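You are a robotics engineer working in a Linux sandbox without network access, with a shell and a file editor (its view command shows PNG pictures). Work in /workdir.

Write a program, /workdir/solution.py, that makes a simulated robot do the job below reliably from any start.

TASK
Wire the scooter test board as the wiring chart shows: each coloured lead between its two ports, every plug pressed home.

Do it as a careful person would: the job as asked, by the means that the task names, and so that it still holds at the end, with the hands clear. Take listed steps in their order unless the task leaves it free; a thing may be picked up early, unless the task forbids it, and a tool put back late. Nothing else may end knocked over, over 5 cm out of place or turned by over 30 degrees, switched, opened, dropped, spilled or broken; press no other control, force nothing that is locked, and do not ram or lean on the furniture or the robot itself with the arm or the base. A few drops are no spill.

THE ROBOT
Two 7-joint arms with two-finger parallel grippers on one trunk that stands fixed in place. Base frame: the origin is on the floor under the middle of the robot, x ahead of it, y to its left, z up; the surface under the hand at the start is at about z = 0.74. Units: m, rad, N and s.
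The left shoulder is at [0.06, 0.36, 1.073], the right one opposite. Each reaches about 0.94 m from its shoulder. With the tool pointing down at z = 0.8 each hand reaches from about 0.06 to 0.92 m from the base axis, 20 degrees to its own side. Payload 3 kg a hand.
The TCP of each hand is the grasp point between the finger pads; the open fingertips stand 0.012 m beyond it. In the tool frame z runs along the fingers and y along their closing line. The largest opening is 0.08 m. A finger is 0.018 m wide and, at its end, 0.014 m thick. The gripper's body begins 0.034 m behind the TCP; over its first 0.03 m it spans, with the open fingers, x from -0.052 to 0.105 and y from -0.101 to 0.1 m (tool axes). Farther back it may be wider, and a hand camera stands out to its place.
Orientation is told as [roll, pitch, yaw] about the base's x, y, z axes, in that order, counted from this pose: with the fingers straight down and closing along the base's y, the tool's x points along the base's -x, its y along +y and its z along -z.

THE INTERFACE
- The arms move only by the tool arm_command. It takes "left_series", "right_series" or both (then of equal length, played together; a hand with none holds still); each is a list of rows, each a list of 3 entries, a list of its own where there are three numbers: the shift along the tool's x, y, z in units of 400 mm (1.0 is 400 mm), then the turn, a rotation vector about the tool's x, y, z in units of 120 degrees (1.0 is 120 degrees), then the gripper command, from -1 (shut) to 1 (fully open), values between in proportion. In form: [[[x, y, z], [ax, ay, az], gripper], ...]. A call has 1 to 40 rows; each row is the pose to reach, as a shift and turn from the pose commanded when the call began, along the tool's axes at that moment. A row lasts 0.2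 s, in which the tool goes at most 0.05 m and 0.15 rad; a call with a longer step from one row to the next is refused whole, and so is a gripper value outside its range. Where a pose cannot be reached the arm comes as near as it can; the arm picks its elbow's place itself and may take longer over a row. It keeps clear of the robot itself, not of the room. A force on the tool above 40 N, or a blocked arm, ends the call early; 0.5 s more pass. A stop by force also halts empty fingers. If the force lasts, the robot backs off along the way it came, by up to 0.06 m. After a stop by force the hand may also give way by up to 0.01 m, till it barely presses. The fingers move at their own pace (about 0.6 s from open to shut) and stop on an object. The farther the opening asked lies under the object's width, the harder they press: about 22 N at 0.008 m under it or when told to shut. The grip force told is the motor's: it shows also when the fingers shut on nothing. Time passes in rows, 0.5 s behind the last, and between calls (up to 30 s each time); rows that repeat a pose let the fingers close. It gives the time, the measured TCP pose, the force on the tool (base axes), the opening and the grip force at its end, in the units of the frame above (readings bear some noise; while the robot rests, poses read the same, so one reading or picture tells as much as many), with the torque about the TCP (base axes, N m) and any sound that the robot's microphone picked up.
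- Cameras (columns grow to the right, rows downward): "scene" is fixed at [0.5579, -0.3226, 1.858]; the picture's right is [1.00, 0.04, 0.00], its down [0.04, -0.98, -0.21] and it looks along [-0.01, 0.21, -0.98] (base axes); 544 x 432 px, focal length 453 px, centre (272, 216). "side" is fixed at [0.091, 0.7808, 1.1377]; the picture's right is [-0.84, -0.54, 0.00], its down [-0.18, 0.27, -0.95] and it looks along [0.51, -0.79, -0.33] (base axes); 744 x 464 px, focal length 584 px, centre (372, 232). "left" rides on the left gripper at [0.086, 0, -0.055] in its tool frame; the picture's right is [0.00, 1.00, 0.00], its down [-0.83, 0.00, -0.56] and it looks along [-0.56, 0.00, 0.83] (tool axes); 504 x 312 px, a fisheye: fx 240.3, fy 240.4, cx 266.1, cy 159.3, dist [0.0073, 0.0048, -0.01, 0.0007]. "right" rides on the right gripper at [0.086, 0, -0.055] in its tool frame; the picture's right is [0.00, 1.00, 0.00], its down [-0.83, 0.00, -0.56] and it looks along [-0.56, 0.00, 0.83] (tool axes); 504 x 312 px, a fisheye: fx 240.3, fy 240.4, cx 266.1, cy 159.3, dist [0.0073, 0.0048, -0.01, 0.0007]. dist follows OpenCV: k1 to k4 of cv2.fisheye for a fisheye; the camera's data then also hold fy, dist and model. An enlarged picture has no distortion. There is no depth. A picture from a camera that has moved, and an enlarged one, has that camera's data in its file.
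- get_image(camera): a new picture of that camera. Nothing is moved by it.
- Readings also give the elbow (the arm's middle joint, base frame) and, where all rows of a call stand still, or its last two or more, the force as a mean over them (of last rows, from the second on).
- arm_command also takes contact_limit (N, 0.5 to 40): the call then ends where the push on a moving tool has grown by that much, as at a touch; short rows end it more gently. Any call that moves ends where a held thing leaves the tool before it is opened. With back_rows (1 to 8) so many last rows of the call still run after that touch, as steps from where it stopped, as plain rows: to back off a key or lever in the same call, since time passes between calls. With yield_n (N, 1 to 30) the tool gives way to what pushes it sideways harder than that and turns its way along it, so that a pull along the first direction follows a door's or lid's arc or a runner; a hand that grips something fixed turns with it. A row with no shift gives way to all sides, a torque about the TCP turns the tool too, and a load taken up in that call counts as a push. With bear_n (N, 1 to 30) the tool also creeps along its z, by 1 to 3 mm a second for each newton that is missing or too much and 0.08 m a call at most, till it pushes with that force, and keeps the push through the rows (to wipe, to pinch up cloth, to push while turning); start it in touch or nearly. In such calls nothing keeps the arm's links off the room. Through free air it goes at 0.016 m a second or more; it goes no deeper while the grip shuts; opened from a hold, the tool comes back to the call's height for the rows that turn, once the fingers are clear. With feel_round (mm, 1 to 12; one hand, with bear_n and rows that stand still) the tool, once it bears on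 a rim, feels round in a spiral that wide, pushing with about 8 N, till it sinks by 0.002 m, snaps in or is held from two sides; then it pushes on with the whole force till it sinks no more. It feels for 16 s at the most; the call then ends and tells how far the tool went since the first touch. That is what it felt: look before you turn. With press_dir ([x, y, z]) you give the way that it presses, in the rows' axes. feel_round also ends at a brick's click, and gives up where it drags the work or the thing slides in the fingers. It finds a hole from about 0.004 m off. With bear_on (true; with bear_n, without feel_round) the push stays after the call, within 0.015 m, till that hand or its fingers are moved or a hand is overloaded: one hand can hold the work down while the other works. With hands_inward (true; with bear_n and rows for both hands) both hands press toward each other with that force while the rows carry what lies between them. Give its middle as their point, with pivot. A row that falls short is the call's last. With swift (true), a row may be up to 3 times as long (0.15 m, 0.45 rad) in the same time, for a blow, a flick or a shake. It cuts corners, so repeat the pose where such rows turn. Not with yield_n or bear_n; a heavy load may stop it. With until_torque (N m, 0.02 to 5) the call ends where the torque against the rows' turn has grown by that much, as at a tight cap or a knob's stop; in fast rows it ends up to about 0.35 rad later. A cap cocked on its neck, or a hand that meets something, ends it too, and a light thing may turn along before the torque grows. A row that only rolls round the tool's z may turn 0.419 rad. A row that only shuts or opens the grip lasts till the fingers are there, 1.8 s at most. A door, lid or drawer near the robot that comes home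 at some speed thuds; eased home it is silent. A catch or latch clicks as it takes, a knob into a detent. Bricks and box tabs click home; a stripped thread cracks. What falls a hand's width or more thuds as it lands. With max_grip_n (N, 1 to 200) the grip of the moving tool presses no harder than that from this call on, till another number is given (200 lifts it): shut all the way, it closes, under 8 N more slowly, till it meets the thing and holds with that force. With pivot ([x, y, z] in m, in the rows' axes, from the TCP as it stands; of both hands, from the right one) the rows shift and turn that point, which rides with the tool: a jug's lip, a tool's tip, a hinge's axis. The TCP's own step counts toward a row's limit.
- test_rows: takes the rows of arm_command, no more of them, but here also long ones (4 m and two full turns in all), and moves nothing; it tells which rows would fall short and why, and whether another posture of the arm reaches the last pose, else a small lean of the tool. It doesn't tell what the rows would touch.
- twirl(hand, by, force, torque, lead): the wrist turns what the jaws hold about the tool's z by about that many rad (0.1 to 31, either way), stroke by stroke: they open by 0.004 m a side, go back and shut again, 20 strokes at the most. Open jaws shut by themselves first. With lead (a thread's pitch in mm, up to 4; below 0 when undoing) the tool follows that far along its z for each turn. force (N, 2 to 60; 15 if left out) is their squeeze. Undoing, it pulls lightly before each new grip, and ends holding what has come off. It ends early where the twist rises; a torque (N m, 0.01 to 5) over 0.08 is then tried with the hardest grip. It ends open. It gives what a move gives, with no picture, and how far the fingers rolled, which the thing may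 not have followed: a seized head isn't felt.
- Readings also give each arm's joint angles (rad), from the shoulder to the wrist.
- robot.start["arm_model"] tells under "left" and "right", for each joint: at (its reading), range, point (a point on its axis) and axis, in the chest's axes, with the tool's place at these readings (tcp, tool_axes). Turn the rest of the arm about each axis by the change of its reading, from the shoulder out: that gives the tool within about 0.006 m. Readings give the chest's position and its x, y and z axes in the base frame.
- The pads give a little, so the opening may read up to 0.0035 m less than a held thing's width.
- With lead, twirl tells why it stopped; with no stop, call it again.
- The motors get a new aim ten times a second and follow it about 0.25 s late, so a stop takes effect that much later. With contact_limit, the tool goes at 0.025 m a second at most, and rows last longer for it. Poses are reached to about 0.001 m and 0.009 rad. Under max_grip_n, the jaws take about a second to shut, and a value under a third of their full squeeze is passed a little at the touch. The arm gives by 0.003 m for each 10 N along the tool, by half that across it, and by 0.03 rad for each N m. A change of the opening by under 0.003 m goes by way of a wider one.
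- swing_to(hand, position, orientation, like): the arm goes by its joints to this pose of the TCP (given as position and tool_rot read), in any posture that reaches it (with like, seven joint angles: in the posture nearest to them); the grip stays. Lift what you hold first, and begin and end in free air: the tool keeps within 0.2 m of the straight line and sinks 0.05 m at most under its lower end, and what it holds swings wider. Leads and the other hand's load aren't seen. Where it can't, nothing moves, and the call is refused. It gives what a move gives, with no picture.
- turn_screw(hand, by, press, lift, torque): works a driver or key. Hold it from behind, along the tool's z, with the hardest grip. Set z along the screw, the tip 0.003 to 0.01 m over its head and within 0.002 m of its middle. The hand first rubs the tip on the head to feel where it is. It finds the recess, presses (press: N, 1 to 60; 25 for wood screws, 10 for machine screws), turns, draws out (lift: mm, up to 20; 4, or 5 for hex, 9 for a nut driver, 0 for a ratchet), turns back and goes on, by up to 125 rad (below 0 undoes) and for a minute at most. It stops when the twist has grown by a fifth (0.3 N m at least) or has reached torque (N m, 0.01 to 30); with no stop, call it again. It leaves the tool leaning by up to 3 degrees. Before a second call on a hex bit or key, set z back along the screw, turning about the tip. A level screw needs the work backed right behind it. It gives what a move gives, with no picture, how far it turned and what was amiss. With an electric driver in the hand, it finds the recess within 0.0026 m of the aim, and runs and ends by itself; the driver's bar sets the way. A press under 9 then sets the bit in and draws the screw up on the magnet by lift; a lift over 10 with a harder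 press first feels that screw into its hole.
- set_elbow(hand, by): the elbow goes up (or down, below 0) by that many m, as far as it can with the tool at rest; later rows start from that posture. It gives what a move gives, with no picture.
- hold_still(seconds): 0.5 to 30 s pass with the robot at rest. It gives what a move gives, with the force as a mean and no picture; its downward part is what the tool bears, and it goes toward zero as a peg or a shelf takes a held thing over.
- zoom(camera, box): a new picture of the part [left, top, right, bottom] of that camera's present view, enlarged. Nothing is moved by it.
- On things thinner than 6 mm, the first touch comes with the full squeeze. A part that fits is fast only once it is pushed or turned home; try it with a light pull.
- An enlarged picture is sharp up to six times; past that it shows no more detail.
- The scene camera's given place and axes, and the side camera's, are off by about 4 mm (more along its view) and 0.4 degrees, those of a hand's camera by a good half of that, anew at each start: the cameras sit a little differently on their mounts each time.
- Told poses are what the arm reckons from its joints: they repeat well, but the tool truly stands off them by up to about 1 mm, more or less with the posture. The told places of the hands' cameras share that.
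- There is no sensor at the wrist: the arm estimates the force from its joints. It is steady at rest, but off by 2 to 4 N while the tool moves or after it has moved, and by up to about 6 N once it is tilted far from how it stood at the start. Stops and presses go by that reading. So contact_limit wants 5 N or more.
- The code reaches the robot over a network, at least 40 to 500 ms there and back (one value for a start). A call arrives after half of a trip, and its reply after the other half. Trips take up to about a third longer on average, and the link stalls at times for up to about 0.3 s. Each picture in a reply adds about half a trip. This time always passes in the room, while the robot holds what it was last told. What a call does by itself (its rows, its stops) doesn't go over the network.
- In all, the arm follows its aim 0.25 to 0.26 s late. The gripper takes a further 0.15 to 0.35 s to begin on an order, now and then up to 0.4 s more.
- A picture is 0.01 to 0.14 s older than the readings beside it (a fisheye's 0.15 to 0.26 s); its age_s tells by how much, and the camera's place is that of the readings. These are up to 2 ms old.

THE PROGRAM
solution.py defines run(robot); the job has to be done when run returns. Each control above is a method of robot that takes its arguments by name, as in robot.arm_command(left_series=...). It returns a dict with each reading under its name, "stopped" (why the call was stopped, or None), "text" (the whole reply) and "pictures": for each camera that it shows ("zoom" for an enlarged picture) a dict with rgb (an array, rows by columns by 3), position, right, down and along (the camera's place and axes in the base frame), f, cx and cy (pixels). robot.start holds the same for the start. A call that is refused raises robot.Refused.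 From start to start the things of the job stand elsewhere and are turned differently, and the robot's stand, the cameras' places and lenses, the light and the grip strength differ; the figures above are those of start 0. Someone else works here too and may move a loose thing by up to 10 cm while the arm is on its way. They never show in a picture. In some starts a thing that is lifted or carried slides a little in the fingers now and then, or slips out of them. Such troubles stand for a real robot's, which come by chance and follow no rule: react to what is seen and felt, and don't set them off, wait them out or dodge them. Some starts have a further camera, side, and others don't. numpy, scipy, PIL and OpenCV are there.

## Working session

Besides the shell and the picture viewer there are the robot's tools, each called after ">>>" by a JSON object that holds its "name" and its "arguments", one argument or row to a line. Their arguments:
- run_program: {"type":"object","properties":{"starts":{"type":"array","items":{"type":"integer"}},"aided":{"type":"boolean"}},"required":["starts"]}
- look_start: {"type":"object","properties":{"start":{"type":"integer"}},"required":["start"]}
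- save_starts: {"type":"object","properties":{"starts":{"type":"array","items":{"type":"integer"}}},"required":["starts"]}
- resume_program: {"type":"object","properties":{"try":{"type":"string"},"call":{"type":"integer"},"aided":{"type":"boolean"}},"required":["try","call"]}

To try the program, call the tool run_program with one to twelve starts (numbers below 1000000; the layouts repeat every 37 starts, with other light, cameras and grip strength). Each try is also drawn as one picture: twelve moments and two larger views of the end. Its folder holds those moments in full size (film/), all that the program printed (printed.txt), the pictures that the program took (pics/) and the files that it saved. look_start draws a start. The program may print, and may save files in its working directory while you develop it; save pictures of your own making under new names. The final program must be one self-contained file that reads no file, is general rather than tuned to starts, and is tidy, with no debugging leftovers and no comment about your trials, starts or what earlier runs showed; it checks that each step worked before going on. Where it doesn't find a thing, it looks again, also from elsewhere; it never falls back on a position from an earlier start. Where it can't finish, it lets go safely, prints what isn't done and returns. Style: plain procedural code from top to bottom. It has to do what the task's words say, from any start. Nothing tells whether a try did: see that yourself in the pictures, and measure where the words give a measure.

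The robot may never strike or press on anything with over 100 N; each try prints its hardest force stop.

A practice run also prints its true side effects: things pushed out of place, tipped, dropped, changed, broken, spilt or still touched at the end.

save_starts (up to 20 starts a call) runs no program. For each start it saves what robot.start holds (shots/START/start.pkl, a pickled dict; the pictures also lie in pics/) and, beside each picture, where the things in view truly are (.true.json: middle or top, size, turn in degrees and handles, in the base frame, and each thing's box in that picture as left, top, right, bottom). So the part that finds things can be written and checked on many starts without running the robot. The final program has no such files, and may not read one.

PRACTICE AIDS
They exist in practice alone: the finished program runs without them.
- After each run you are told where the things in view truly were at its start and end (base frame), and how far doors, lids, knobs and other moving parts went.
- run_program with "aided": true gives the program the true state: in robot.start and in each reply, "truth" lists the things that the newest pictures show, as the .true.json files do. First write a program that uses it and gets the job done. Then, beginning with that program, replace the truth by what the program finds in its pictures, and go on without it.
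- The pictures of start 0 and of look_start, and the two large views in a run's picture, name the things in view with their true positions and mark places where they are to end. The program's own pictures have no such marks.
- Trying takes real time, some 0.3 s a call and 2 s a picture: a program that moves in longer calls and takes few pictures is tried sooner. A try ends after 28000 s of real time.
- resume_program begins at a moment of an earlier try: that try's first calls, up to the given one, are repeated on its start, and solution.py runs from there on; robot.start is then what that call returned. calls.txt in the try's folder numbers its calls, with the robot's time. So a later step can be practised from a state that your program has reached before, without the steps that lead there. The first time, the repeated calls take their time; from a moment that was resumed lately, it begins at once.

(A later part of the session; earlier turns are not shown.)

```bash
cd /workdir; for d in runs/011*; do echo "== $d"; grep -B1 MISHAP $d/printed.txt | grep -v "no plug in truth" | grep -v "^--" | grep -v "step " | sed -e 's/the commanded pose is now the measured one//; s/(the readings are from after the stop);//; s/stops so far[^]]*//; s/the force on the tool passed its limit/F/' | grep -v "a move was stopped" | cut -c1-270; done
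```

```text
== runs/011_start0
[36 56s]     stopped in row 4 (left hand): F at 40 N   ['] ('left', [0.4656, 0.3197, 0.7544], [0.2, 1.1, -0.1], 0.0277, [0.145, 0.45, -0.033, 2.751, 0.01, -0.305, 0.056])
[46 66s]     stopped in row 4 (left hand): F at 40 N   ['] ('left', [0.4658, 0.3201, 0.7543], [0.9, -0.8, -0.6], 0.0281, [0.01, 0.454, 0.162, 2.737, 0.326, -0.298, -0.223])
[104 144s]     None ['] ('left', [0.3753, 0.3399, 1.0995], [1.3, -1.2, -0.9], 0.0302, [2.129, 1.185, -2.346, 2.618, 0.724, 1.573, -0.648]) ('right', [0.5402, -0.4211, 0.9719], [-1.3, -1.0, 0.5], 0.0799, [0.398, 0.089, -0.522, 2.201, 0.017, 1.122, -0.14])
[111 151s]     None ['] ('left', [0.3754, 0.3404, 1.0999], [0.9, 0.1, 0.0], 0.0302, [2.128, 1.194, -2.344, 2.62, 0.724, 1.571, -0.651]) ('right', [0.5399, -0.4204, 0.9716], [-0.4, -1.3, 0.5], 0.0799, [0.377, 0.089, -0.501, 2.201, 0.016, 1.124, -0.129])
[118 157s]     None ['] ('left', [0.3756, 0.3395, 1.0999], [1.0, 0.2, -0.9], 0.0302, [2.135, 1.18, -2.349, 2.618, 0.721, 1.569, -0.646]) ('right', [0.5399, -0.421, 0.9723], [-0.5, -1.0, 1.0], 0.0799, [0.363, 0.087, -0.485, 2.201, 0.01, 1.126, -0.134])
[179 237s]     None ['] ('left', [0.3755, 0.3401, 1.1002], [1.3, 1.1, -0.5], 0.0302, [2.218, 1.107, -2.391, 2.627, 0.66, 1.506, -0.583]) ('right', [0.5407, -0.4183, 0.9707], [0.4, -0.9, 0.6], 0.0799, [0.728, 0.124, -0.853, 2.199, 0.068, 1.124, -0.176])
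[186 244s]     None ['] ('left', [0.375, 0.3403, 1.1], [1.0, -0.6, -0.4], 0.0302, [2.22, 1.11, -2.391, 2.628, 0.658, 1.506, -0.578]) ('right', [0.54, -0.4207, 0.9709], [-0.3, -0.1, 0.8], 0.0799, [0.695, 0.115, -0.824, 2.203, 0.056, 1.122, -0.173])
[193 250s]     None ['] ('left', [0.3753, 0.3398, 1.1002], [0.1, 0.4, 1.3], 0.0302, [2.222, 1.108, -2.391, 2.628, 0.658, 1.504, -0.576]) ('right', [0.5397, -0.4206, 0.971], [0.1, -1.7, -0.6], 0.0799, [0.766, 0.124, -0.894, 2.201, 0.063, 1.124, -0.166])
[257 333s]     stopped in row 4 (left hand): F at 40 N   ['] ('left', [0.4635, 0.3892, 0.7541], [1.5, 0.7, 0.3], 0.0277, [1.293, 0.897, -1.03, 2.571, 1.944, 0.663, -1.417])
[267 344s]     stopped in row 4 (left hand): F at 40 N   ['] ('left', [0.4647, 0.3885, 0.7541], [0.1, 0.3, -1.4], 0.0281, [1.241, 0.838, -0.991, 2.562, 1.927, 0.604, -1.443])
[277 355s]     stopped in row 4 (left hand): F at 40 N   ['] ('left', [0.4642, 0.3886, 0.7543], [0.9, -2.1, 0.3], 0.0277, [1.187, 0.782, -0.948, 2.555, 1.915, 0.541, -1.464])
[285 364s]     None ['] ('left', [0.375, 0.3398, 1.1001], [2.3, 0.7, -1.8], 0.0277, [2.231, 1.103, -2.396, 2.63, 0.651, 1.501, -0.571]) ('right', [0.5386, -0.4202, 0.9719], [-0.5, 0.5, -0.3], 0.0799, [1.679, -0.408, -1.73, 2.185, -0.424, 1.208, 0.213])
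[292 370s]     None ['] ('left', [0.375, 0.3398, 1.0998], [-0.2, 1.4, -1.5], 0.0277, [2.229, 1.107, -2.395, 2.632, 0.656, 1.499, -0.574]) ('right', [0.5393, -0.4207, 0.9717], [0.4, -0.2, -0.4], 0.0799, [1.688, -0.403, -1.735, 2.183, -0.431, 1.21, 0.211])
[299 376s]     None ['] ('left', [0.3751, 0.34, 1.1], [2.1, -1.6, 0.0], 0.0277, [2.227, 1.107, -2.395, 2.63, 0.654, 1.501, -0.576]) ('right', [0.5404, -0.4206, 0.9713], [0.6, -0.6, 0.0], 0.0799, [1.693, -0.405, -1.74, 2.182, -0.433, 1.204, 0.213])
[308 386s]     None ['] ('left', [0.3746, 0.3404, 1.1006], [0.5, 1.2, -0.3], 0.0277, [2.227, 1.107, -2.396, 2.63, 0.654, 1.501, -0.576]) ('right', [0.5393, -0.421, 0.9719], [-0.9, 0.7, 0.4], 0.0799, [1.698, -0.386, -1.752, 2.182, -0.407, 1.203, 0.192])
[315 392s]     None ['] ('left', [0.375, 0.3404, 1.1005], [1.3, 0.0, 0.0], 0.0277, [2.229, 1.103, -2.396, 2.63, 0.653, 1.499, -0.574]) ('right', [0.5396, -0.4201, 0.9711], [-1.7, -1.0, 0.4], 0.0799, [1.7, -0.382, -1.751, 2.185, -0.412, 1.199, 0.201])
[322 398s]     None ['] ('left', [0.3754, 0.3404, 1.1], [0.3, 0.0, 0.1], 0.0277, [2.227, 1.103, -2.395, 2.63, 0.653, 1.499, -0.574]) ('right', [0.5393, -0.4202, 0.971], [-0.5, -0.8, 0.8], 0.0799, [1.7, -0.384, -1.751, 2.185, -0.412, 1.199, 0.201])
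== runs/011_start1
[36 62s]     stopped in row 4 (left hand): F at 40 N   ['] ('left', [0.4693, 0.3245, 0.7541], [-1.9, -0.4, -0.6], 0.0278, [0.243, 0.454, -0.154, 2.738, -0.096, -0.284, 0.258])
[46 74s]     stopped in row 4 (left hand): F at 40 N   ['] ('left', [0.4701, 0.3238, 0.7539], [1.7, 0.4, 2.4], 0.0282, [0.101, 0.454, 0.063, 2.73, 0.262, -0.291, -0.059])
[56 86s]     stopped in row 4 (left hand): F at 40 N   ['] ('left', [0.4702, 0.3226, 0.7543], [0.0, 0.5, 0.6], 0.0282, [-0.084, 0.489, 0.342, 2.67, 0.768, -0.314, -0.52])
[64 98s]     None ['] ('left', [0.375, 0.3398, 1.0997], [0.9, -0.6, 0.0], 0.0282, [0.604, -0.86, -0.45, 2.667, -0.349, 1.302, 0.398]) ('right', [0.5404, -0.4201, 0.9718], [0.6, 2.2, -1.3], 0.08, [0.003, 0.079, -0.12, 2.201, -0.021, 1.122, -0.106])
[71 105s]     None ['] ('left', [0.3755, 0.3393, 1.0994], [0.0, -1.8, 1.3], 0.0282, [0.606, -0.866, -0.452, 2.672, -0.353, 1.295, 0.4]) ('right', [0.5404, -0.4208, 0.9718], [1.2, 2.1, -1.2], 0.08, [0.002, 0.077, -0.119, 2.203, -0.021, 1.119, -0.106])
[78 112s]     None ['] ('left', [0.3749, 0.3402, 1.1], [-0.9, -1.6, 2.1], 0.0282, [0.607, -0.864, -0.456, 2.669, -0.353, 1.304, 0.393]) ('right', [0.5401, -0.4205, 0.9719], [0.5, 1.6, -1.2], 0.08, [0.0, 0.079, -0.115, 2.201, -0.021, 1.124, -0.106])
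[98 142s]     stopped in row 17 (right hand): F at 51 N (the readings are from after the stop) (hand on the other arm);  ['] ('right', [0.5769, -0.0122, 1.0768], [0.6, 1.0, -1.7], 0.04, [0.265, 0.122, 0.244, 1.988, 0.548, 0.867, 1.098])
[155 230s]     None ['] ('left', [0.3753, 0.3395, 1.1004], [-0.7, 0.2, -0.3], 0.0298, [2.251, 1.089, -2.407, 2.634, 0.639, 1.484, -0.553]) ('right', [0.5403, -0.4205, 0.9715], [1.4, 1.8, -1.4], 0.08, [0.291, 0.087, -0.414, 2.199, 0.007, 1.126, -0.129])
[162 237s]     None ['] ('left', [0.3746, 0.3404, 1.1], [0.2, 0.3, 0.3], 0.0298, [2.253, 1.089, -2.409, 2.635, 0.635, 1.484, -0.553]) ('right', [0.5399, -0.4201, 0.9717], [-0.2, 1.8, -2.2], 0.08, [0.279, 0.084, -0.398, 2.201, 0.003, 1.124, -0.126])
[169 245s]     None ['] ('left', [0.3744, 0.3393, 1.0996], [0.2, 0.6, 1.0], 0.0298, [2.253, 1.093, -2.407, 2.635, 0.639, 1.485, -0.562]) ('right', [0.5409, -0.4206, 0.971], [0.3, 0.9, 0.7], 0.08, [0.265, 0.087, -0.384, 2.201, -0.005, 1.119, -0.119])
[282 414s]     None ['] ('left', [0.3747, 0.3394, 1.0997], [0.6, -0.1, 0.3], 0.0294, [2.262, 1.089, -2.41, 2.639, 0.635, 1.475, -0.55]) ('right', [0.5404, -0.421, 0.971], [1.7, 2.4, 0.6], 0.08, [1.74, -0.332, -1.803, 2.183, -0.358, 1.183, 0.157])
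[289 421s]     None ['] ('left', [0.3755, 0.3398, 1.1], [0.5, 0.8, -0.6], 0.0294, [2.257, 1.082, -2.409, 2.634, 0.634, 1.478, -0.552]) ('right', [0.5394, -0.4203, 0.9706], [0.4, 1.7, -1.3], 0.08, [1.728, -0.326, -1.792, 2.192, -0.351, 1.175, 0.154])
[296 428s]     None ['] ('left', [0.3756, 0.339, 1.0995], [0.8, -0.1, 0.7], 0.0294, [2.255, 1.086, -2.407, 2.634, 0.637, 1.482, -0.552]) ('right', [0.5401, -0.4203, 0.9705], [-0.5, 1.0, -1.7], 0.08, [1.728, -0.34, -1.789, 2.187, -0.367, 1.183, 0.157])
[305 439s]     None ['] ('left', [0.3748, 0.3403, 1.0995], [-0.9, -0.4, 0.4], 0.0294, [2.262, 1.084, -2.412, 2.639, 0.632, 1.473, -0.55]) ('right', [0.5412, -0.4201, 0.9718], [1.1, 1.5, -2.1], 0.08, [1.726, -0.344, -1.785, 2.183, -0.367, 1.183, 0.161])
[312 447s]     None ['] ('left', [0.3753, 0.3403, 1.0998], [-1.1, 0.8, 0.7], 0.0294, [2.257, 1.079, -2.41, 2.632, 0.632, 1.48, -0.552]) ('right', [0.5392, -0.4202, 0.9714], [0.0, 2.7, -1.0], 0.08, [1.714, -0.347, -1.773, 2.189, -0.372, 1.185, 0.166])
[319 454s]     None ['] ('left', [0.3749, 0.3405, 1.1], [-1.0, -1.6, 0.8], 0.0294, [2.258, 1.086, -2.412, 2.635, 0.634, 1.477, -0.553]) ('right', [0.5401, -0.4211, 0.9712], [0.9, 3.9, 0.6], 0.08, [1.73, -0.34, -1.789, 2.185, -0.372, 1.185, 0.166])
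[332 469s]     stopped in row 4 (left hand): F at 40 N   ['] ('left', [0.4724, 0.2751, 0.7542], [-4.6, -1.5, 5.2], 0.028, [1.368, 0.747, -0.845, 2.496, 1.841, 0.384, -1.093])
== runs/011_start10
[278 499s]     stopped in row 5 (right hand): the arm was blocked;  ['the right forearm leant on something, up to 52 N', '] ('right', [0.5506, -0.0342, 0.8465], [1.8, -1.8, 0.4], 0.0224, [2.674, -0.939, -2.002, 1.997, -1.068, 0.979, 1.227])
[286 514s]     None ['] ('left', [0.3253, 0.3402, 1.1002], [-0.7, -1.0, -1.0], 0.0303, [-2.313, 1.162, 2.574, 2.745, -0.517, 1.508, 0.614]) ('right', [0.4888, -0.3201, 0.9715], [-0.9, -1.7, -0.9], 0.0796, [1.691, -1.079, -1.415, 2.304, -0.909, 1.531, 0.817])
[293 523s]     None ['] ('left', [0.3247, 0.3397, 1.1], [-0.2, -1.7, 0.2], 0.0303, [-2.309, 1.173, 2.573, 2.751, -0.52, 1.506, 0.628]) ('right', [0.4882, -0.3204, 0.9712], [-1.0, -0.1, 0.7], 0.0796, [1.691, -1.075, -1.417, 2.306, -0.906, 1.529, 0.815])
[300 532s]     None ['] ('left', [0.3259, 0.3398, 1.0992], [1.6, 0.2, -1.0], 0.0303, [-2.307, 1.169, 2.569, 2.751, -0.524, 1.504, 0.628]) ('right', [0.4886, -0.3202, 0.9714], [0.2, -2.9, 0.2], 0.0796, [1.691, -1.075, -1.417, 2.306, -0.906, 1.529, 0.815])
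[309 545s]     None ['] ('left', [0.3255, 0.3406, 1.0995], [0.1, -0.6, -1.4], 0.0303, [-2.309, 1.173, 2.569, 2.752, -0.525, 1.506, 0.628]) ('right', [0.4886, -0.3199, 0.9708], [0.2, -0.9, 0.7], 0.0796, [1.7, -1.11, -1.414, 2.3, -0.925, 1.555, 0.829])
[316 554s]     None ['] ('left', [0.3256, 0.3395, 1.0998], [0.9, -0.2, -0.1], 0.0303, [-2.3, 1.173, 2.567, 2.749, -0.525, 1.51, 0.635]) ('right', [0.488, -0.3206, 0.9717], [-0.6, -0.9, 2.1], 0.0796, [1.696, -1.115, -1.412, 2.302, -0.929, 1.557, 0.831])
[323 564s]     None ['] ('left', [0.3253, 0.3397, 1.1], [-0.8, -1.2, -0.4], 0.0303, [-2.306, 1.171, 2.571, 2.749, -0.522, 1.506, 0.63]) ('right', [0.4884, -0.3208, 0.9707], [0.8, -0.3, 0.0], 0.0796, [1.698, -1.114, -1.414, 2.302, -0.929, 1.555, 0.829])
[338 587s]     stopped in row 3 (left hand): the arm was blocked (arm near the robot's body);  ['] ('left', [0.4105, 0.3833, 0.8283], [-0.4, -2.1, -0.2], 0.0119, [-1.049, 0.098, 0.745, 2.916, -0.796, -0.028, 0.339])
[342 592s]     stopped in row 2 (left hand): the arm was blocked (arm near the robot's body);  ['] ('left', [0.4116, 0.3801, 0.8296], [0.2, -1.7, 0.2], 0.0119, [-1.161, 0.101, 0.873, 2.92, -0.754, -0.017, 0.3]) ('right', [0.3275, -0.3384, 1.1805], [-0.2, -0.8, -0.5], 0.
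[375 649s]     stopped in row 3 (right hand): the arm was blocked;  ['the right forearm leant on something, up to 17 N', '] ('right', [0.4969, 0.0457, 0.9294], [-1.1, -0.2, 0.5], 0.0401, [2.494, -0.979, -1.831, 2.374, 0.236, 0.009, 1.613])
== runs/011_start2
[36 70s]     stopped in row 4 (left hand): F at 40 N   ['] ('left', [0.4375, 0.3734, 0.7541], [0.7, -0.2, 1.6], 0.0277, [-0.283, 0.456, 0.307, 2.819, 0.347, -0.382, -0.36])
[93 172s]     None ['] ('left', [0.3252, 0.3402, 1.1004], [0.9, -0.5, 0.3], 0.0297, [-0.248, -1.007, 0.258, 2.78, 0.227, 1.358, -0.155]) ('right', [0.4897, -0.3718, 0.9719], [-0.4, 0.6, 2.3], 0.0801, [0.557, -0.087, -0.576, 2.389, -0.063, 1.084, 0.026])
[100 181s]     None ['] ('left', [0.325, 0.3402, 1.0999], [-0.3, -0.9, -0.1], 0.0297, [-0.244, -1.007, 0.255, 2.78, 0.223, 1.358, -0.154]) ('right', [0.4888, -0.3727, 0.9699], [1.4, 3.1, 1.9], 0.0801, [0.529, -0.084, -0.553, 2.391, -0.051, 1.082, 0.012])
[107 190s]     None ['] ('left', [0.3237, 0.3403, 1.1002], [0.1, 0.4, 0.1], 0.0297, [-0.243, -1.011, 0.253, 2.782, 0.222, 1.36, -0.154]) ('right', [0.4886, -0.3718, 0.971], [1.7, 0.9, 2.7], 0.0801, [0.504, -0.082, -0.525, 2.388, -0.056, 1.089, 0.019])
[171 300s]     None ['] ('left', [0.3246, 0.3405, 1.0998], [0.0, -1.4, -1.0], 0.03, [0.087, -0.976, -0.009, 2.787, -0.009, 1.33, 0.084]) ('right', [0.4894, -0.3721, 0.9711], [0.3, 1.4, 2.5], 0.0798, [0.981, -0.131, -0.997, 2.388, -0.126, 1.093, 0.07])
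[178 310s]     None ['] ('left', [0.3247, 0.3404, 1.0994], [0.0, -0.4, 1.7], 0.03, [0.086, -0.972, -0.007, 2.787, -0.007, 1.33, 0.082]) ('right', [0.4891, -0.3726, 0.9704], [0.7, -0.3, 3.3], 0.0798, [0.986, -0.126, -1.004, 2.384, -0.12, 1.094, 0.07])
[185 319s]     None ['] ('left', [0.3247, 0.3402, 1.0998], [-1.1, -0.4, 0.5], 0.03, [0.082, -0.974, -0.005, 2.787, -0.005, 1.33, 0.08]) ('right', [0.4891, -0.3718, 0.9709], [1.1, -0.3, 2.5], 0.0798, [0.995, -0.129, -1.011, 2.384, -0.124, 1.096, 0.075])
[296 518s]     None ['] ('left', [0.3248, 0.3401, 1.0998], [-0.1, -0.9, 0.4], 0.0297, [-0.628, -1.136, 0.534, 2.752, 0.482, 1.485, -0.435]) ('right', [0.4886, -0.3727, 0.97], [0.4, -1.1, 2.4], 0.0801, [1.569, -1.018, -1.424, 2.311, -0.887, 1.51, 0.688])
[303 528s]     None ['] ('left', [0.325, 0.3396, 1.1006], [0.5, -0.9, 0.2], 0.0297, [-0.628, -1.138, 0.534, 2.752, 0.483, 1.484, -0.435]) ('right', [0.4881, -0.3719, 0.9705], [0.5, 1.0, 1.2], 0.0801, [1.573, -1.018, -1.422, 2.311, -0.888, 1.513, 0.684])
[310 537s]     None ['] ('left', [0.325, 0.3403, 1.1004], [-0.4, -0.9, 0.7], 0.0297, [-0.627, -1.141, 0.532, 2.756, 0.482, 1.478, -0.428]) ('right', [0.4893, -0.3718, 0.9702], [1.8, 0.4, 1.5], 0.0801, [1.576, -1.016, -1.424, 2.307, -0.887, 1.511, 0.682])
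[319 550s]     None ['] ('left', [0.325, 0.3405, 1.1005], [-0.9, -0.1, -0.6], 0.0297, [-0.634, -1.147, 0.538, 2.756, 0.489, 1.482, -0.442]) ('right', [0.4882, -0.3712, 0.9706], [0.8, 1.0, 2.3], 0.0801, [1.576, -1.042, -1.421, 2.307, -0.895, 1.525, 0.689])
[326 559s]     None ['] ('left', [0.3255, 0.34, 1.1], [-0.5, -0.5, 1.1], 0.0297, [-0.632, -1.143, 0.538, 2.754, 0.489, 1.48, -0.442]) ('right', [0.4885, -0.3713, 0.9702], [1.0, 1.0, 2.7], 0.0801, [1.576, -1.033, -1.419, 2.311, -0.902, 1.524, 0.696])
[333 568s]     None ['] ('left', [0.3246, 0.3401, 1.0996], [-0.8, -0.6, -0.5], 0.0297, [-0.635, -1.145, 0.539, 2.754, 0.49, 1.487, -0.436]) ('right', [0.4884, -0.3706, 0.9702], [0.5, -0.4, 1.4], 0.0801, [1.573, -1.04, -1.417, 2.313, -0.901, 1.52, 0.702])
== runs/011_start21
== runs/011_start27
[237 367s]     stopped in row 4 (left hand): F at 40 N   ['] ('left', [0.3737, 0.3401, 0.7543], [-0.1, 0.9, 2.2], 0.0285, [-1.567, -0.773, 2.145, 2.779, 2.149, 0.55, -1.379])
[296 462s]     None ['] ('left', [0.3258, 0.3406, 1.0996], [-1.3, -0.2, 0.3], 0.0295, [-0.492, -1.075, 0.445, 2.765, 0.391, 1.421, -0.333]) ('right', [0.4887, -0.4706, 0.9724], [-2.2, 0.5, 0.2], 0.08, [1.384, -0.841, -1.464, 2.276, -0.815, 1.438, 0.403])
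[303 470s]     None ['] ('left', [0.3255, 0.3404, 1.1004], [-1.0, 0.2, 2.4], 0.0295, [-0.487, -1.075, 0.438, 2.763, 0.387, 1.422, -0.33]) ('right', [0.4877, -0.4702, 0.972], [-0.1, 1.0, -0.3], 0.08, [1.372, -0.85, -1.457, 2.288, -0.824, 1.429, 0.408])
[310 478s]     None ['] ('left', [0.3255, 0.34, 1.1004], [-0.5, 0.0, 1.2], 0.0295, [-0.496, -1.08, 0.447, 2.765, 0.394, 1.426, -0.337]) ('right', [0.4881, -0.4701, 0.9717], [-0.9, -0.1, 0.8], 0.08, [1.377, -0.85, -1.459, 2.285, -0.824, 1.433, 0.401])
[319 489s]     None ['] ('left', [0.3255, 0.34, 1.1001], [-1.3, 0.5, 0.5], 0.0295, [-0.487, -1.073, 0.44, 2.763, 0.387, 1.424, -0.328]) ('right', [0.4878, -0.47, 0.9706], [-1.8, 0.8, 0.8], 0.08, [1.377, -0.84, -1.466, 2.283, -0.812, 1.428, 0.396])
[326 497s]     None ['] ('left', [0.3259, 0.3396, 1.1001], [-0.9, -0.4, 0.5], 0.0295, [-0.494, -1.075, 0.445, 2.761, 0.394, 1.426, -0.335]) ('right', [0.4881, -0.4706, 0.9715], [-0.6, -0.8, 0.7], 0.08, [1.372, -0.836, -1.461, 2.286, -0.813, 1.421, 0.403])
< truncated lines 71-78 >
...244, 0.356, -0.201, 1.819, 0.084, 1.237, 0.002])
[196 289s]     None ['] ('left', [0.4748, 0.34, 1.1005], [0.1, 0.9, -0.7], 0.0301, [0.143, -0.426, -0.084, 2.431, -0.042, 1.14, 0.082]) ('right', [0.6394, -0.3201, 0.9707], [-0.9, -0.2, -1.0], 0.0801, [0.52, 0.394, -0.513, 1.815, 0.208, 1.253, -0.072])
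[203 296s]     None ['] ('left', [0.4753, 0.34, 1.1], [-0.4, 2.0, 1.2], 0.0301, [0.168, -0.428, -0.106, 2.433, -0.052, 1.133, 0.091]) ('right', [0.6401, -0.3196, 0.9711], [0.7, -1.0, -0.3], 0.0801, [0.534, 0.4, -0.527, 1.812, 0.215, 1.255, -0.077])
[210 304s]     None ['] ('left', [0.4755, 0.3402, 1.1], [0.4, 1.9, 0.0], 0.0301, [0.161, -0.428, -0.105, 2.433, -0.042, 1.133, 0.082]) ('right', [0.6397, -0.3201, 0.97], [0.5, 0.5, -0.2], 0.0801, [0.541, 0.403, -0.536, 1.812, 0.216, 1.257, -0.087])
[232 334s]     None ['] ('right', [0.7157, 0.0321, 0.9206], [-1.7, 2.6, -0.7], 0.0, [0.436, 1.044, -0.225, 1.388, 2.07, 1.709, -2.581])
[232 334s] MISHAP yellow the right hand closed to 0.0000 m, which is not a cross hold
[343 500s]     None ['] ('left', [0.4744, 0.3404, 1.1], [0.5, -1.4, 0.2], 0.0299, [0.236, -0.431, -0.169, 2.431, -0.08, 1.141, 0.117]) ('right', [0.6405, -0.3218, 0.9704], [-0.1, 1.3, -1.8], 0.0801, [0.932, 0.6, -1.028, 1.791, 0.501, 1.342, -0.274])
[350 507s]     None ['] ('left', [0.4751, 0.3404, 1.1007], [1.3, -1.0, -0.5], 0.0299, [0.227, -0.429, -0.164, 2.428, -0.068, 1.141, 0.098]) ('right', [0.6393, -0.3216, 0.9707], [-1.0, -1.6, -2.3], 0.0801, [0.942, 0.6, -1.037, 1.798, 0.503, 1.34, -0.278])
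[357 514s]     None ['] ('left', [0.476, 0.3403, 1.0991], [0.0, 1.0, 0.3], 0.0299, [0.213, -0.429, -0.148, 2.433, -0.072, 1.131, 0.108]) ('right', [0.6405, -0.3209, 0.9705], [-0.5, 0.4, -1.4], 0.0801, [0.927, 0.595, -1.018, 1.789, 0.487, 1.34, -0.264])
[366 526s]     None ['] ('left', [0.475, 0.3397, 1.0999], [-0.3, 0.1, -0.1], 0.0299, [0.232, -0.433, -0.166, 2.433, -0.079, 1.136, 0.115]) ('right', [0.6397, -0.3209, 0.9707], [-0.7, -0.6, -1.8], 0.0801, [0.932, 0.592, -1.023, 1.796, 0.494, 1.335, -0.271])
[373 534s]     None ['] ('left', [0.4747, 0.3398, 1.0994], [-0.6, 0.4, 0.3], 0.0299, [0.222, -0.431, -0.159, 2.433, -0.07, 1.136, 0.108]) ('right', [0.6388, -0.3201, 0.971], [-0.9, -0.6, -0.6], 0.0801, [0.942, 0.595, -1.031, 1.798, 0.49, 1.337, -0.267])
[380 542s]     None ['] ('left', [0.4754, 0.3398, 1.0992], [-0.1, 0.8, 0.1], 0.0299, [0.211, -0.429, -0.147, 2.436, -0.072, 1.129, 0.11]) ('right', [0.6396, -0.3199, 0.9712], [0.3, 0.1, -0.9], 0.0801, [0.937, 0.597, -1.03, 1.792, 0.499, 1.344, -0.272])
== runs/011_start3
== runs/011_start30
[111 197s]     stopped in row 4 (left hand): F at 40 N   ['] ('left', [0.5761, 0.1064, 0.7778], [-1.1, 1.3, 3.8], 0.0279, [0.463, 0.567, -0.045, 2.21, -0.503, 0.166, 0.965])
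[121 212s]     stopped in row 4 (left hand): F at 40 N   ['] ('left', [0.5749, 0.106, 0.7781], [-0.6, 0.9, 4.2], 0.0276, [0.511, 0.565, -0.082, 2.217, -0.445, 0.162, 0.925])
[131 226s]     stopped in row 4 (left hand): F at 55 N   ['] ('left', [0.5766, 0.1063, 0.7773], [0.9, 0.6, 7.7], 0.0285, [0.518, 0.571, -0.091, 2.225, -0.372, 0.126, 0.859])
[139 240s]     None ['] ('left', [0.4753, 0.3402, 1.0991], [1.8, 0.9, 0.0], 0.0282, [0.269, -0.433, -0.201, 2.433, -0.093, 1.136, 0.129]) ('right', [0.6392, -0.4728, 0.9715], [0.5, 0.8, 0.7], 0.0797, [0.106, 0.391, -0.321, 1.784, 0.07, 1.244, -0.236])
[146 249s]     None ['] ('left', [0.4753, 0.3408, 1.0995], [0.3, 0.1, 2.0], 0.0282, [0.284, -0.433, -0.216, 2.431, -0.099, 1.14, 0.133]) ('right', [0.6388, -0.4721, 0.9711], [0.9, 0.2, 1.9], 0.0797, [0.141, 0.393, -0.358, 1.787, 0.082, 1.241, -0.243])
[153 258s]     None ['] ('left', [0.4749, 0.3401, 1.0996], [0.8, -0.4, 1.1], 0.0282, [0.272, -0.435, -0.202, 2.435, -0.096, 1.133, 0.122]) ('right', [0.6394, -0.4717, 0.9714], [1.9, 0.3, 1.0], 0.0797, [0.127, 0.394, -0.342, 1.78, 0.082, 1.248, -0.243])
[176 296s]     None ['] ('right', [0.6993, 0.0422, 0.9194], [0.3, -4.2, 3.9], 0.0, [0.253, 1.028, 0.063, 1.428, 1.932, 1.625, -2.59])
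[176 296s] MISHAP yellow the right hand closed to 0.0000 m, which is not a cross hold
[294 502s]     None ['] ('left', [0.4746, 0.3401, 1.0997], [0.9, 1.3, 0.9], 0.0301, [0.625, -0.496, -0.517, 2.429, -0.257, 1.162, 0.264]) ('right', [0.6388, -0.4714, 0.9712], [0.9, 0.3, 0.0], 0.0794, [0.428, 0.463, -0.691, 1.782, 0.237, 1.264, -0.356])
[301 511s]     None ['] ('left', [0.4751, 0.3394, 1.1007], [1.8, 1.6, 1.2], 0.0301, [0.637, -0.497, -0.525, 2.424, -0.26, 1.168, 0.267]) ('right', [0.6387, -0.4723, 0.9713], [2.3, 0.5, 1.0], 0.0794, [0.431, 0.469, -0.7, 1.775, 0.243, 1.272, -0.354])
[308 520s]     None ['] ('left', [0.4749, 0.341, 1.1003], [3.0, 1.1, 2.5], 0.0301, [0.625, -0.492, -0.518, 2.424, -0.255, 1.169, 0.269]) ('right', [0.6386, -0.4713, 0.9708], [0.2, -0.2, 0.8], 0.0794, [0.436, 0.469, -0.703, 1.778, 0.246, 1.271, -0.354])
[317 534s]     None ['] ('left', [0.4737, 0.3396, 1.0999], [-0.5, 1.8, 1.1], 0.0301, [0.635, -0.501, -0.524, 2.431, -0.267, 1.164, 0.274]) ('right', [0.6402, -0.4707, 0.9707], [0.5, 0.6, 1.0], 0.0794, [0.435, 0.475, -0.703, 1.772, 0.253, 1.272, -0.365])
[324 543s]     None ['] ('left', [0.4742, 0.3399, 1.0998], [0.3, 0.1, 1.7], 0.0301, [0.63, -0.497, -0.518, 2.429, -0.262, 1.162, 0.269]) ('right', [0.6375, -0.4723, 0.9719], [0.9, 0.9, 0.2], 0.0794, [0.45, 0.469, -0.717, 1.782, 0.244, 1.267, -0.354])
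[331 552s]     None ['] ('left', [0.4743, 0.3399, 1.0998], [-0.2, 0.0, 1.5], 0.0301, [0.621, -0.492, -0.513, 2.426, -0.25, 1.166, 0.258]) ('right', [0.639, -0.4714, 0.9715], [1.1, 0.4, 0.5], 0.0794, [0.445, 0.473, -0.716, 1.777, 0.255, 1.269, -0.36])
== runs/011_start33
[36 67s]     stopped in row 4 (left hand): F at 40 N   ['] ('left', [0.4265, 0.4748, 0.7542], [-0.7, 0.2, -0.2], 0.0283, [-0.099, 0.438, -0.023, 2.478, 2.166, 0.035, -2.239])
[96 160s]     None ['] ('left', [0.3258, 0.3398, 1.0999], [-0.8, 0.5, 0.1], 0.0297, [-0.59, -1.112, 0.51, 2.754, 0.457, 1.464, -0.4]) ('right', [0.4916, -0.271, 0.9713], [0.2, -2.2, -0.2], 0.0798, [0.761, -0.049, -0.571, 2.353, 0.019, 1.087, 0.182])
[103 168s]     None ['] ('left', [0.3257, 0.3397, 1.1006], [0.3, 0.7, 0.1], 0.0297, [-0.59, -1.117, 0.508, 2.756, 0.461, 1.463, -0.403]) ('right', [0.4911, -0.27, 0.971], [0.7, 0.1, -0.1], 0.0798, [0.737, -0.047, -0.546, 2.353, 0.03, 1.089, 0.182])
[110 176s]     None ['] ('left', [0.3255, 0.3407, 1.0996], [1.3, 0.2, 0.3], 0.0297, [-0.59, -1.119, 0.511, 2.758, 0.454, 1.461, -0.401]) ('right', [0.4911, -0.2703, 0.9709], [0.4, -0.4, 0.7], 0.0798, [0.71, -0.045, -0.52, 2.351, 0.03, 1.093, 0.173])
[171 273s]     None ['] ('left', [0.3255, 0.3389, 1.1004], [-1.1, 1.2, 1.3], 0.0297, [-2.306, 1.164, 2.574, 2.747, -0.518, 1.508, 0.628]) ('right', [0.4896, -0.2715, 0.9715], [0.0, -1.8, -0.7], 0.08, [1.389, -0.124, -1.192, 2.356, -0.068, 1.093, 0.253])
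[178 282s]     None ['] ('left', [0.3253, 0.3399, 1.1], [-0.5, 0.1, -0.2], 0.0297, [-2.3, 1.178, 2.566, 2.751, -0.525, 1.508, 0.634]) ('right', [0.491, -0.2698, 0.9706], [0.0, -1.2, 0.8], 0.08, [1.388, -0.103, -1.19, 2.351, -0.047, 1.093, 0.237])
[185 290s]     None ['] ('left', [0.3256, 0.3405, 1.1004], [0.2, 1.6, 0.6], 0.0297, [-2.299, 1.173, 2.562, 2.745, -0.525, 1.513, 0.63]) ('right', [0.491, -0.27, 0.9706], [0.3, -2.2, -0.1], 0.08, [1.415, -0.119, -1.218, 2.354, -0.065, 1.089, 0.251])
[203 321s]     stopped in row 3 (right hand): the arm was blocked;  ['the right forearm leant on something, up to 70 N', '] ('right', [0.5031, -0.1043, 1.0213], [1.0, -0.6, -2.4], 0.0499, [1.855, -1.389, -1.566, 2.482, -0.869, 0.588, -0.726])
[209 329s]     stopped in row 4 (right hand): the arm was blocked;  ['the right forearm leant on something, up to 107 N', 'hardest press of base, trunk or arm so far: 45 N', '] ('right', [0.5118, -0.0962, 1.0109], [9.3, 0.1, -3.2], 0.0499, [1.888, -1.443, -1.62, 2.461, 
[215 336s]     stopped in row 3 (right hand): F at 40 N   ['the right forearm leant on something, up to 33 N', 'hardest press of base, trunk or arm so far: 45 N', '] ('right', [0.5143, -0.1001, 1.0184], [0.3, -0.5, -1.6], 0.0499, [1.885, -1.346, -1.588, 2.457, -0.775, 0
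== runs/011_start5
[36 58s]     stopped in row 4 (left hand): F at 40 N   ['] ('left', [0.4924, 0.3582, 0.7543], [-0.9, 1.3, 1.2], 0.028, [0.0, 0.468, 0.014, 2.679, 0.042, -0.255, -0.028])
[46 68s]     stopped in row 4 (left hand): F at 40 N   ['] ('left', [0.4917, 0.3587, 0.7544], [0.2, 2.5, 1.7], 0.028, [-0.007, 0.466, 0.03, 2.679, 0.086, -0.246, -0.07])
[56 79s]     stopped in row 4 (left hand): F at 40 N   ['] ('left', [0.4919, 0.3578, 0.7544], [-0.6, 1.5, 1.0], 0.0275, [-0.035, 0.468, 0.08, 2.677, 0.182, -0.253, -0.148])
[64 89s]     None ['] ('left', [0.425, 0.3407, 1.1004], [-0.9, 1.1, -0.5], 0.0275, [0.286, -0.604, -0.206, 2.56, -0.124, 1.182, 0.164]) ('right', [0.589, -0.3703, 0.9719], [3.4, 0.0, -1.8], 0.0798, [0.017, 0.201, -0.038, 2.035, 0.005, 1.166, -0.028])
[71 95s]     None ['] ('left', [0.4247, 0.3402, 1.1], [-0.8, 0.7, 2.4], 0.0275, [0.291, -0.607, -0.211, 2.564, -0.127, 1.178, 0.168]) ('right', [0.5888, -0.3691, 0.9713], [2.9, 1.1, -1.2], 0.0798, [0.019, 0.202, -0.037, 2.032, 0.003, 1.171, -0.014])
[78 102s]     None ['] ('left', [0.4239, 0.3405, 1.1005], [-1.0, 0.4, 0.2], 0.0275, [0.295, -0.609, -0.211, 2.562, -0.133, 1.185, 0.173]) ('right', [0.5883, -0.3698, 0.9709], [1.7, 0.4, -1.6], 0.0798, [0.016, 0.201, -0.035, 2.037, 0.003, 1.164, -0.026])
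[140 186s]     None ['] ('left', [0.4244, 0.3392, 1.1004], [0.0, 0.9, -1.0], 0.03, [0.468, -0.637, -0.36, 2.559, -0.227, 1.197, 0.264]) ('right', [0.5881, -0.3695, 0.9713], [2.7, 1.7, -1.7], 0.08, [0.284, 0.211, -0.318, 2.035, 0.066, 1.169, -0.066])
[147 192s]     None ['] ('left', [0.4253, 0.3407, 1.1], [0.2, 1.0, 0.4], 0.03, [0.466, -0.632, -0.361, 2.557, -0.225, 1.197, 0.25]) ('right', [0.5873, -0.3709, 0.9712], [2.3, 0.8, -0.3], 0.08, [0.272, 0.211, -0.304, 2.033, 0.058, 1.176, -0.068])
[154 199s]     None ['] ('left', [0.4254, 0.3398, 1.1006], [-0.1, 1.5, 1.4], 0.03, [0.485, -0.637, -0.375, 2.555, -0.236, 1.201, 0.26]) ('right', [0.5879, -0.3705, 0.9707], [2.1, 0.8, -1.6], 0.08, [0.264, 0.208, -0.293, 2.04, 0.052, 1.162, -0.061])
[178 229s]     None ['] ('right', [0.5389, 0.0007, 0.9309], [6.7, 5.7, 0.9], 0.0, [0.634, 0.559, -0.318, 2.215, 2.073, 1.686, -2.335])
[178 229s] MISHAP yellow the right hand closed to 0.0000 m, which is not a cross hold
[294 388s]     None ['] ('left', [0.4247, 0.3397, 1.1], [-1.0, 0.3, -0.6], 0.0297, [0.616, -0.672, -0.483, 2.553, -0.318, 1.223, 0.33]) ('right', [0.5881, -0.3695, 0.9716], [2.6, 0.2, -1.6], 0.08, [0.773, 0.291, -0.834, 2.032, 0.209, 1.187, -0.176])
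[301 395s]     None ['] ('left', [0.4242, 0.3403, 1.1005], [-0.6, 0.6, -0.2], 0.0297, [0.599, -0.674, -0.473, 2.555, -0.305, 1.218, 0.326]) ('right', [0.5879, -0.3702, 0.9718], [2.0, 2.0, -2.0], 0.08, [0.775, 0.298, -0.841, 2.025, 0.22, 1.197, -0.185])
[308 402s]     None ['] ('left', [0.4247, 0.3399, 1.1001], [-1.3, -0.1, 0.1], 0.0297, [0.599, -0.672, -0.473, 2.555, -0.305, 1.216, 0.326]) ('right', [0.5878, -0.3702, 0.9719], [3.3, 0.1, -0.3], 0.08, [0.78, 0.29, -0.843, 2.033, 0.213, 1.183, -0.18])
[317 413s]     None ['] ('left', [0.4238, 0.3402, 1.1003], [-1.7, 1.0, -0.7], 0.0297, [0.613, -0.677, -0.483, 2.555, -0.318, 1.222, 0.339]) ('right', [0.587, -0.3704, 0.9707], [2.0, 1.0, 0.0], 0.08, [0.826, 0.314, -0.899, 2.03, 0.244, 1.197, -0.201])
[324 420s]     None ['] ('left', [0.4243, 0.3394, 1.1007], [-0.7, 1.0, 0.3], 0.0297, [0.602, -0.675, -0.476, 2.557, -0.305, 1.216, 0.33]) ('right', [0.5877, -0.3702, 0.9721], [3.9, 2.2, -0.2], 0.08, [0.853, 0.321, -0.925, 2.026, 0.244, 1.201, -0.208])
[331 426s]     None ['] ('left', [0.4252, 0.3397, 1.1004], [-1.3, -0.3, 1.0], 0.0297, [0.611, -0.67, -0.48, 2.552, -0.312, 1.223, 0.335]) ('right', [0.5881, -0.3699, 0.972], [1.6, 0.0, -2.7], 0.08, [0.855, 0.318, -0.927, 2.032, 0.251, 1.192, -0.202])
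== runs/011_start6
[86 134s]     None ['] ('left', [0.375, 0.34, 1.1005], [-1.8, -1.7, 1.9], 0.0295, [0.349, -0.799, -0.244, 2.679, -0.18, 1.248, 0.23]) ('right', [0.5383, -0.4698, 0.9717], [-1.7, -0.2, -1.7], 0.0797, [0.274, 0.108, -0.49, 2.18, -0.003, 1.122, -0.218])
[93 142s]     None ['] ('left', [0.3759, 0.3405, 1.1004], [-1.0, 0.2, 2.3], 0.0295, [0.346, -0.794, -0.243, 2.677, -0.178, 1.248, 0.229]) ('right', [0.5379, -0.4704, 0.971], [-2.1, 0.4, -1.2], 0.0797, [0.258, 0.108, -0.475, 2.18, -0.007, 1.122, -0.218])
[100 149s]     None ['] ('left', [0.3745, 0.3406, 1.1], [-1.4, -0.1, 1.6], 0.0295, [0.337, -0.799, -0.234, 2.683, -0.182, 1.248, 0.237]) ('right', [0.5376, -0.4709, 0.9711], [-1.5, -0.2, -1.3], 0.0797, [0.243, 0.106, -0.461, 2.182, -0.009, 1.122, -0.216])
[163 238s]     None ['] ('left', [0.3751, 0.3398, 1.1001], [-1.8, -0.4, 1.1], 0.0295, [0.45, -0.815, -0.326, 2.674, -0.25, 1.267, 0.297]) ('right', [0.539, -0.4709, 0.9711], [-2.1, -0.4, -1.4], 0.08, [0.499, 0.127, -0.723, 2.18, 0.031, 1.119, -0.253])
[170 245s]     None ['] ('left', [0.3748, 0.3398, 1.0999], [-0.4, -0.6, 2.6], 0.0295, [0.459, -0.822, -0.335, 2.677, -0.257, 1.269, 0.304]) ('right', [0.5378, -0.47, 0.9716], [-1.5, 0.6, -1.0], 0.08, [0.48, 0.124, -0.7, 2.18, 0.021, 1.126, -0.236])
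[177 253s]     None ['] ('left', [0.3748, 0.3391, 1.0996], [-1.1, -1.3, 1.7], 0.0295, [0.45, -0.815, -0.326, 2.674, -0.243, 1.269, 0.3]) ('right', [0.5381, -0.4703, 0.9716], [-1.5, 0.3, -1.8], 0.08, [0.454, 0.122, -0.674, 2.18, 0.016, 1.126, -0.234])
[288 421s]     None ['] ('left', [0.3749, 0.3398, 1.0996], [-1.4, -0.6, 2.0], 0.0298, [0.543, -0.845, -0.401, 2.674, -0.312, 1.285, 0.358]) ('right', [0.5373, -0.4708, 0.9708], [-1.5, 0.1, -1.3], 0.0797, [1.778, -0.248, -1.95, 2.175, -0.297, 1.161, 0.01])
[295 428s]     None ['] ('left', [0.3755, 0.3403, 1.0995], [-0.8, -0.6, 2.0], 0.0298, [0.545, -0.841, -0.403, 2.672, -0.314, 1.285, 0.358]) ('right', [0.5379, -0.4694, 0.9712], [-2.0, 0.4, -1.1], 0.0797, [1.773, -0.253, -1.943, 2.173, -0.295, 1.161, 0.01])
[302 435s]     None ['] ('left', [0.3748, 0.3398, 1.1], [-1.5, 0.5, 1.5], 0.0298, [0.552, -0.845, -0.41, 2.67, -0.316, 1.29, 0.361]) ('right', [0.5382, -0.4706, 0.9704], [-1.7, 0.8, -1.5], 0.0797, [1.761, -0.269, -1.93, 2.169, -0.311, 1.166, 0.019])
[311 446s]     None ['] ('left', [0.3745, 0.3401, 1.1003], [0.3, 1.2, 1.3], 0.0298, [0.546, -0.848, -0.403, 2.674, -0.316, 1.285, 0.36]) ('right', [0.5376, -0.4723, 0.972], [-2.9, -0.2, -1.1], 0.0797, [1.031, 0.319, -1.293, 2.173, 0.251, 1.152, -0.421])
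[318 453s]     None ['] ('left', [0.3744, 0.3406, 1.1002], [-2.5, 1.8, 2.1], 0.0298, [0.55, -0.85, -0.412, 2.672, -0.314, 1.288, 0.365]) ('right', [0.5381, -0.4707, 0.9715], [-2.1, -0.3, -1.7], 0.0797, [1.019, 0.318, -1.279, 2.169, 0.255, 1.155, -0.421])
[325 460s]     None ['] ('left', [0.3748, 0.3408, 1.0998], [-1.5, 0.5, 1.6], 0.0298, [0.555, -0.846, -0.415, 2.67, -0.318, 1.29, 0.358]) ('right', [0.5385, -0.4706, 0.9713], [-2.3, 0.8, -1.1], 0.0797, [1.025, 0.316, -1.285, 2.173, 0.253, 1.15, -0.419])
```

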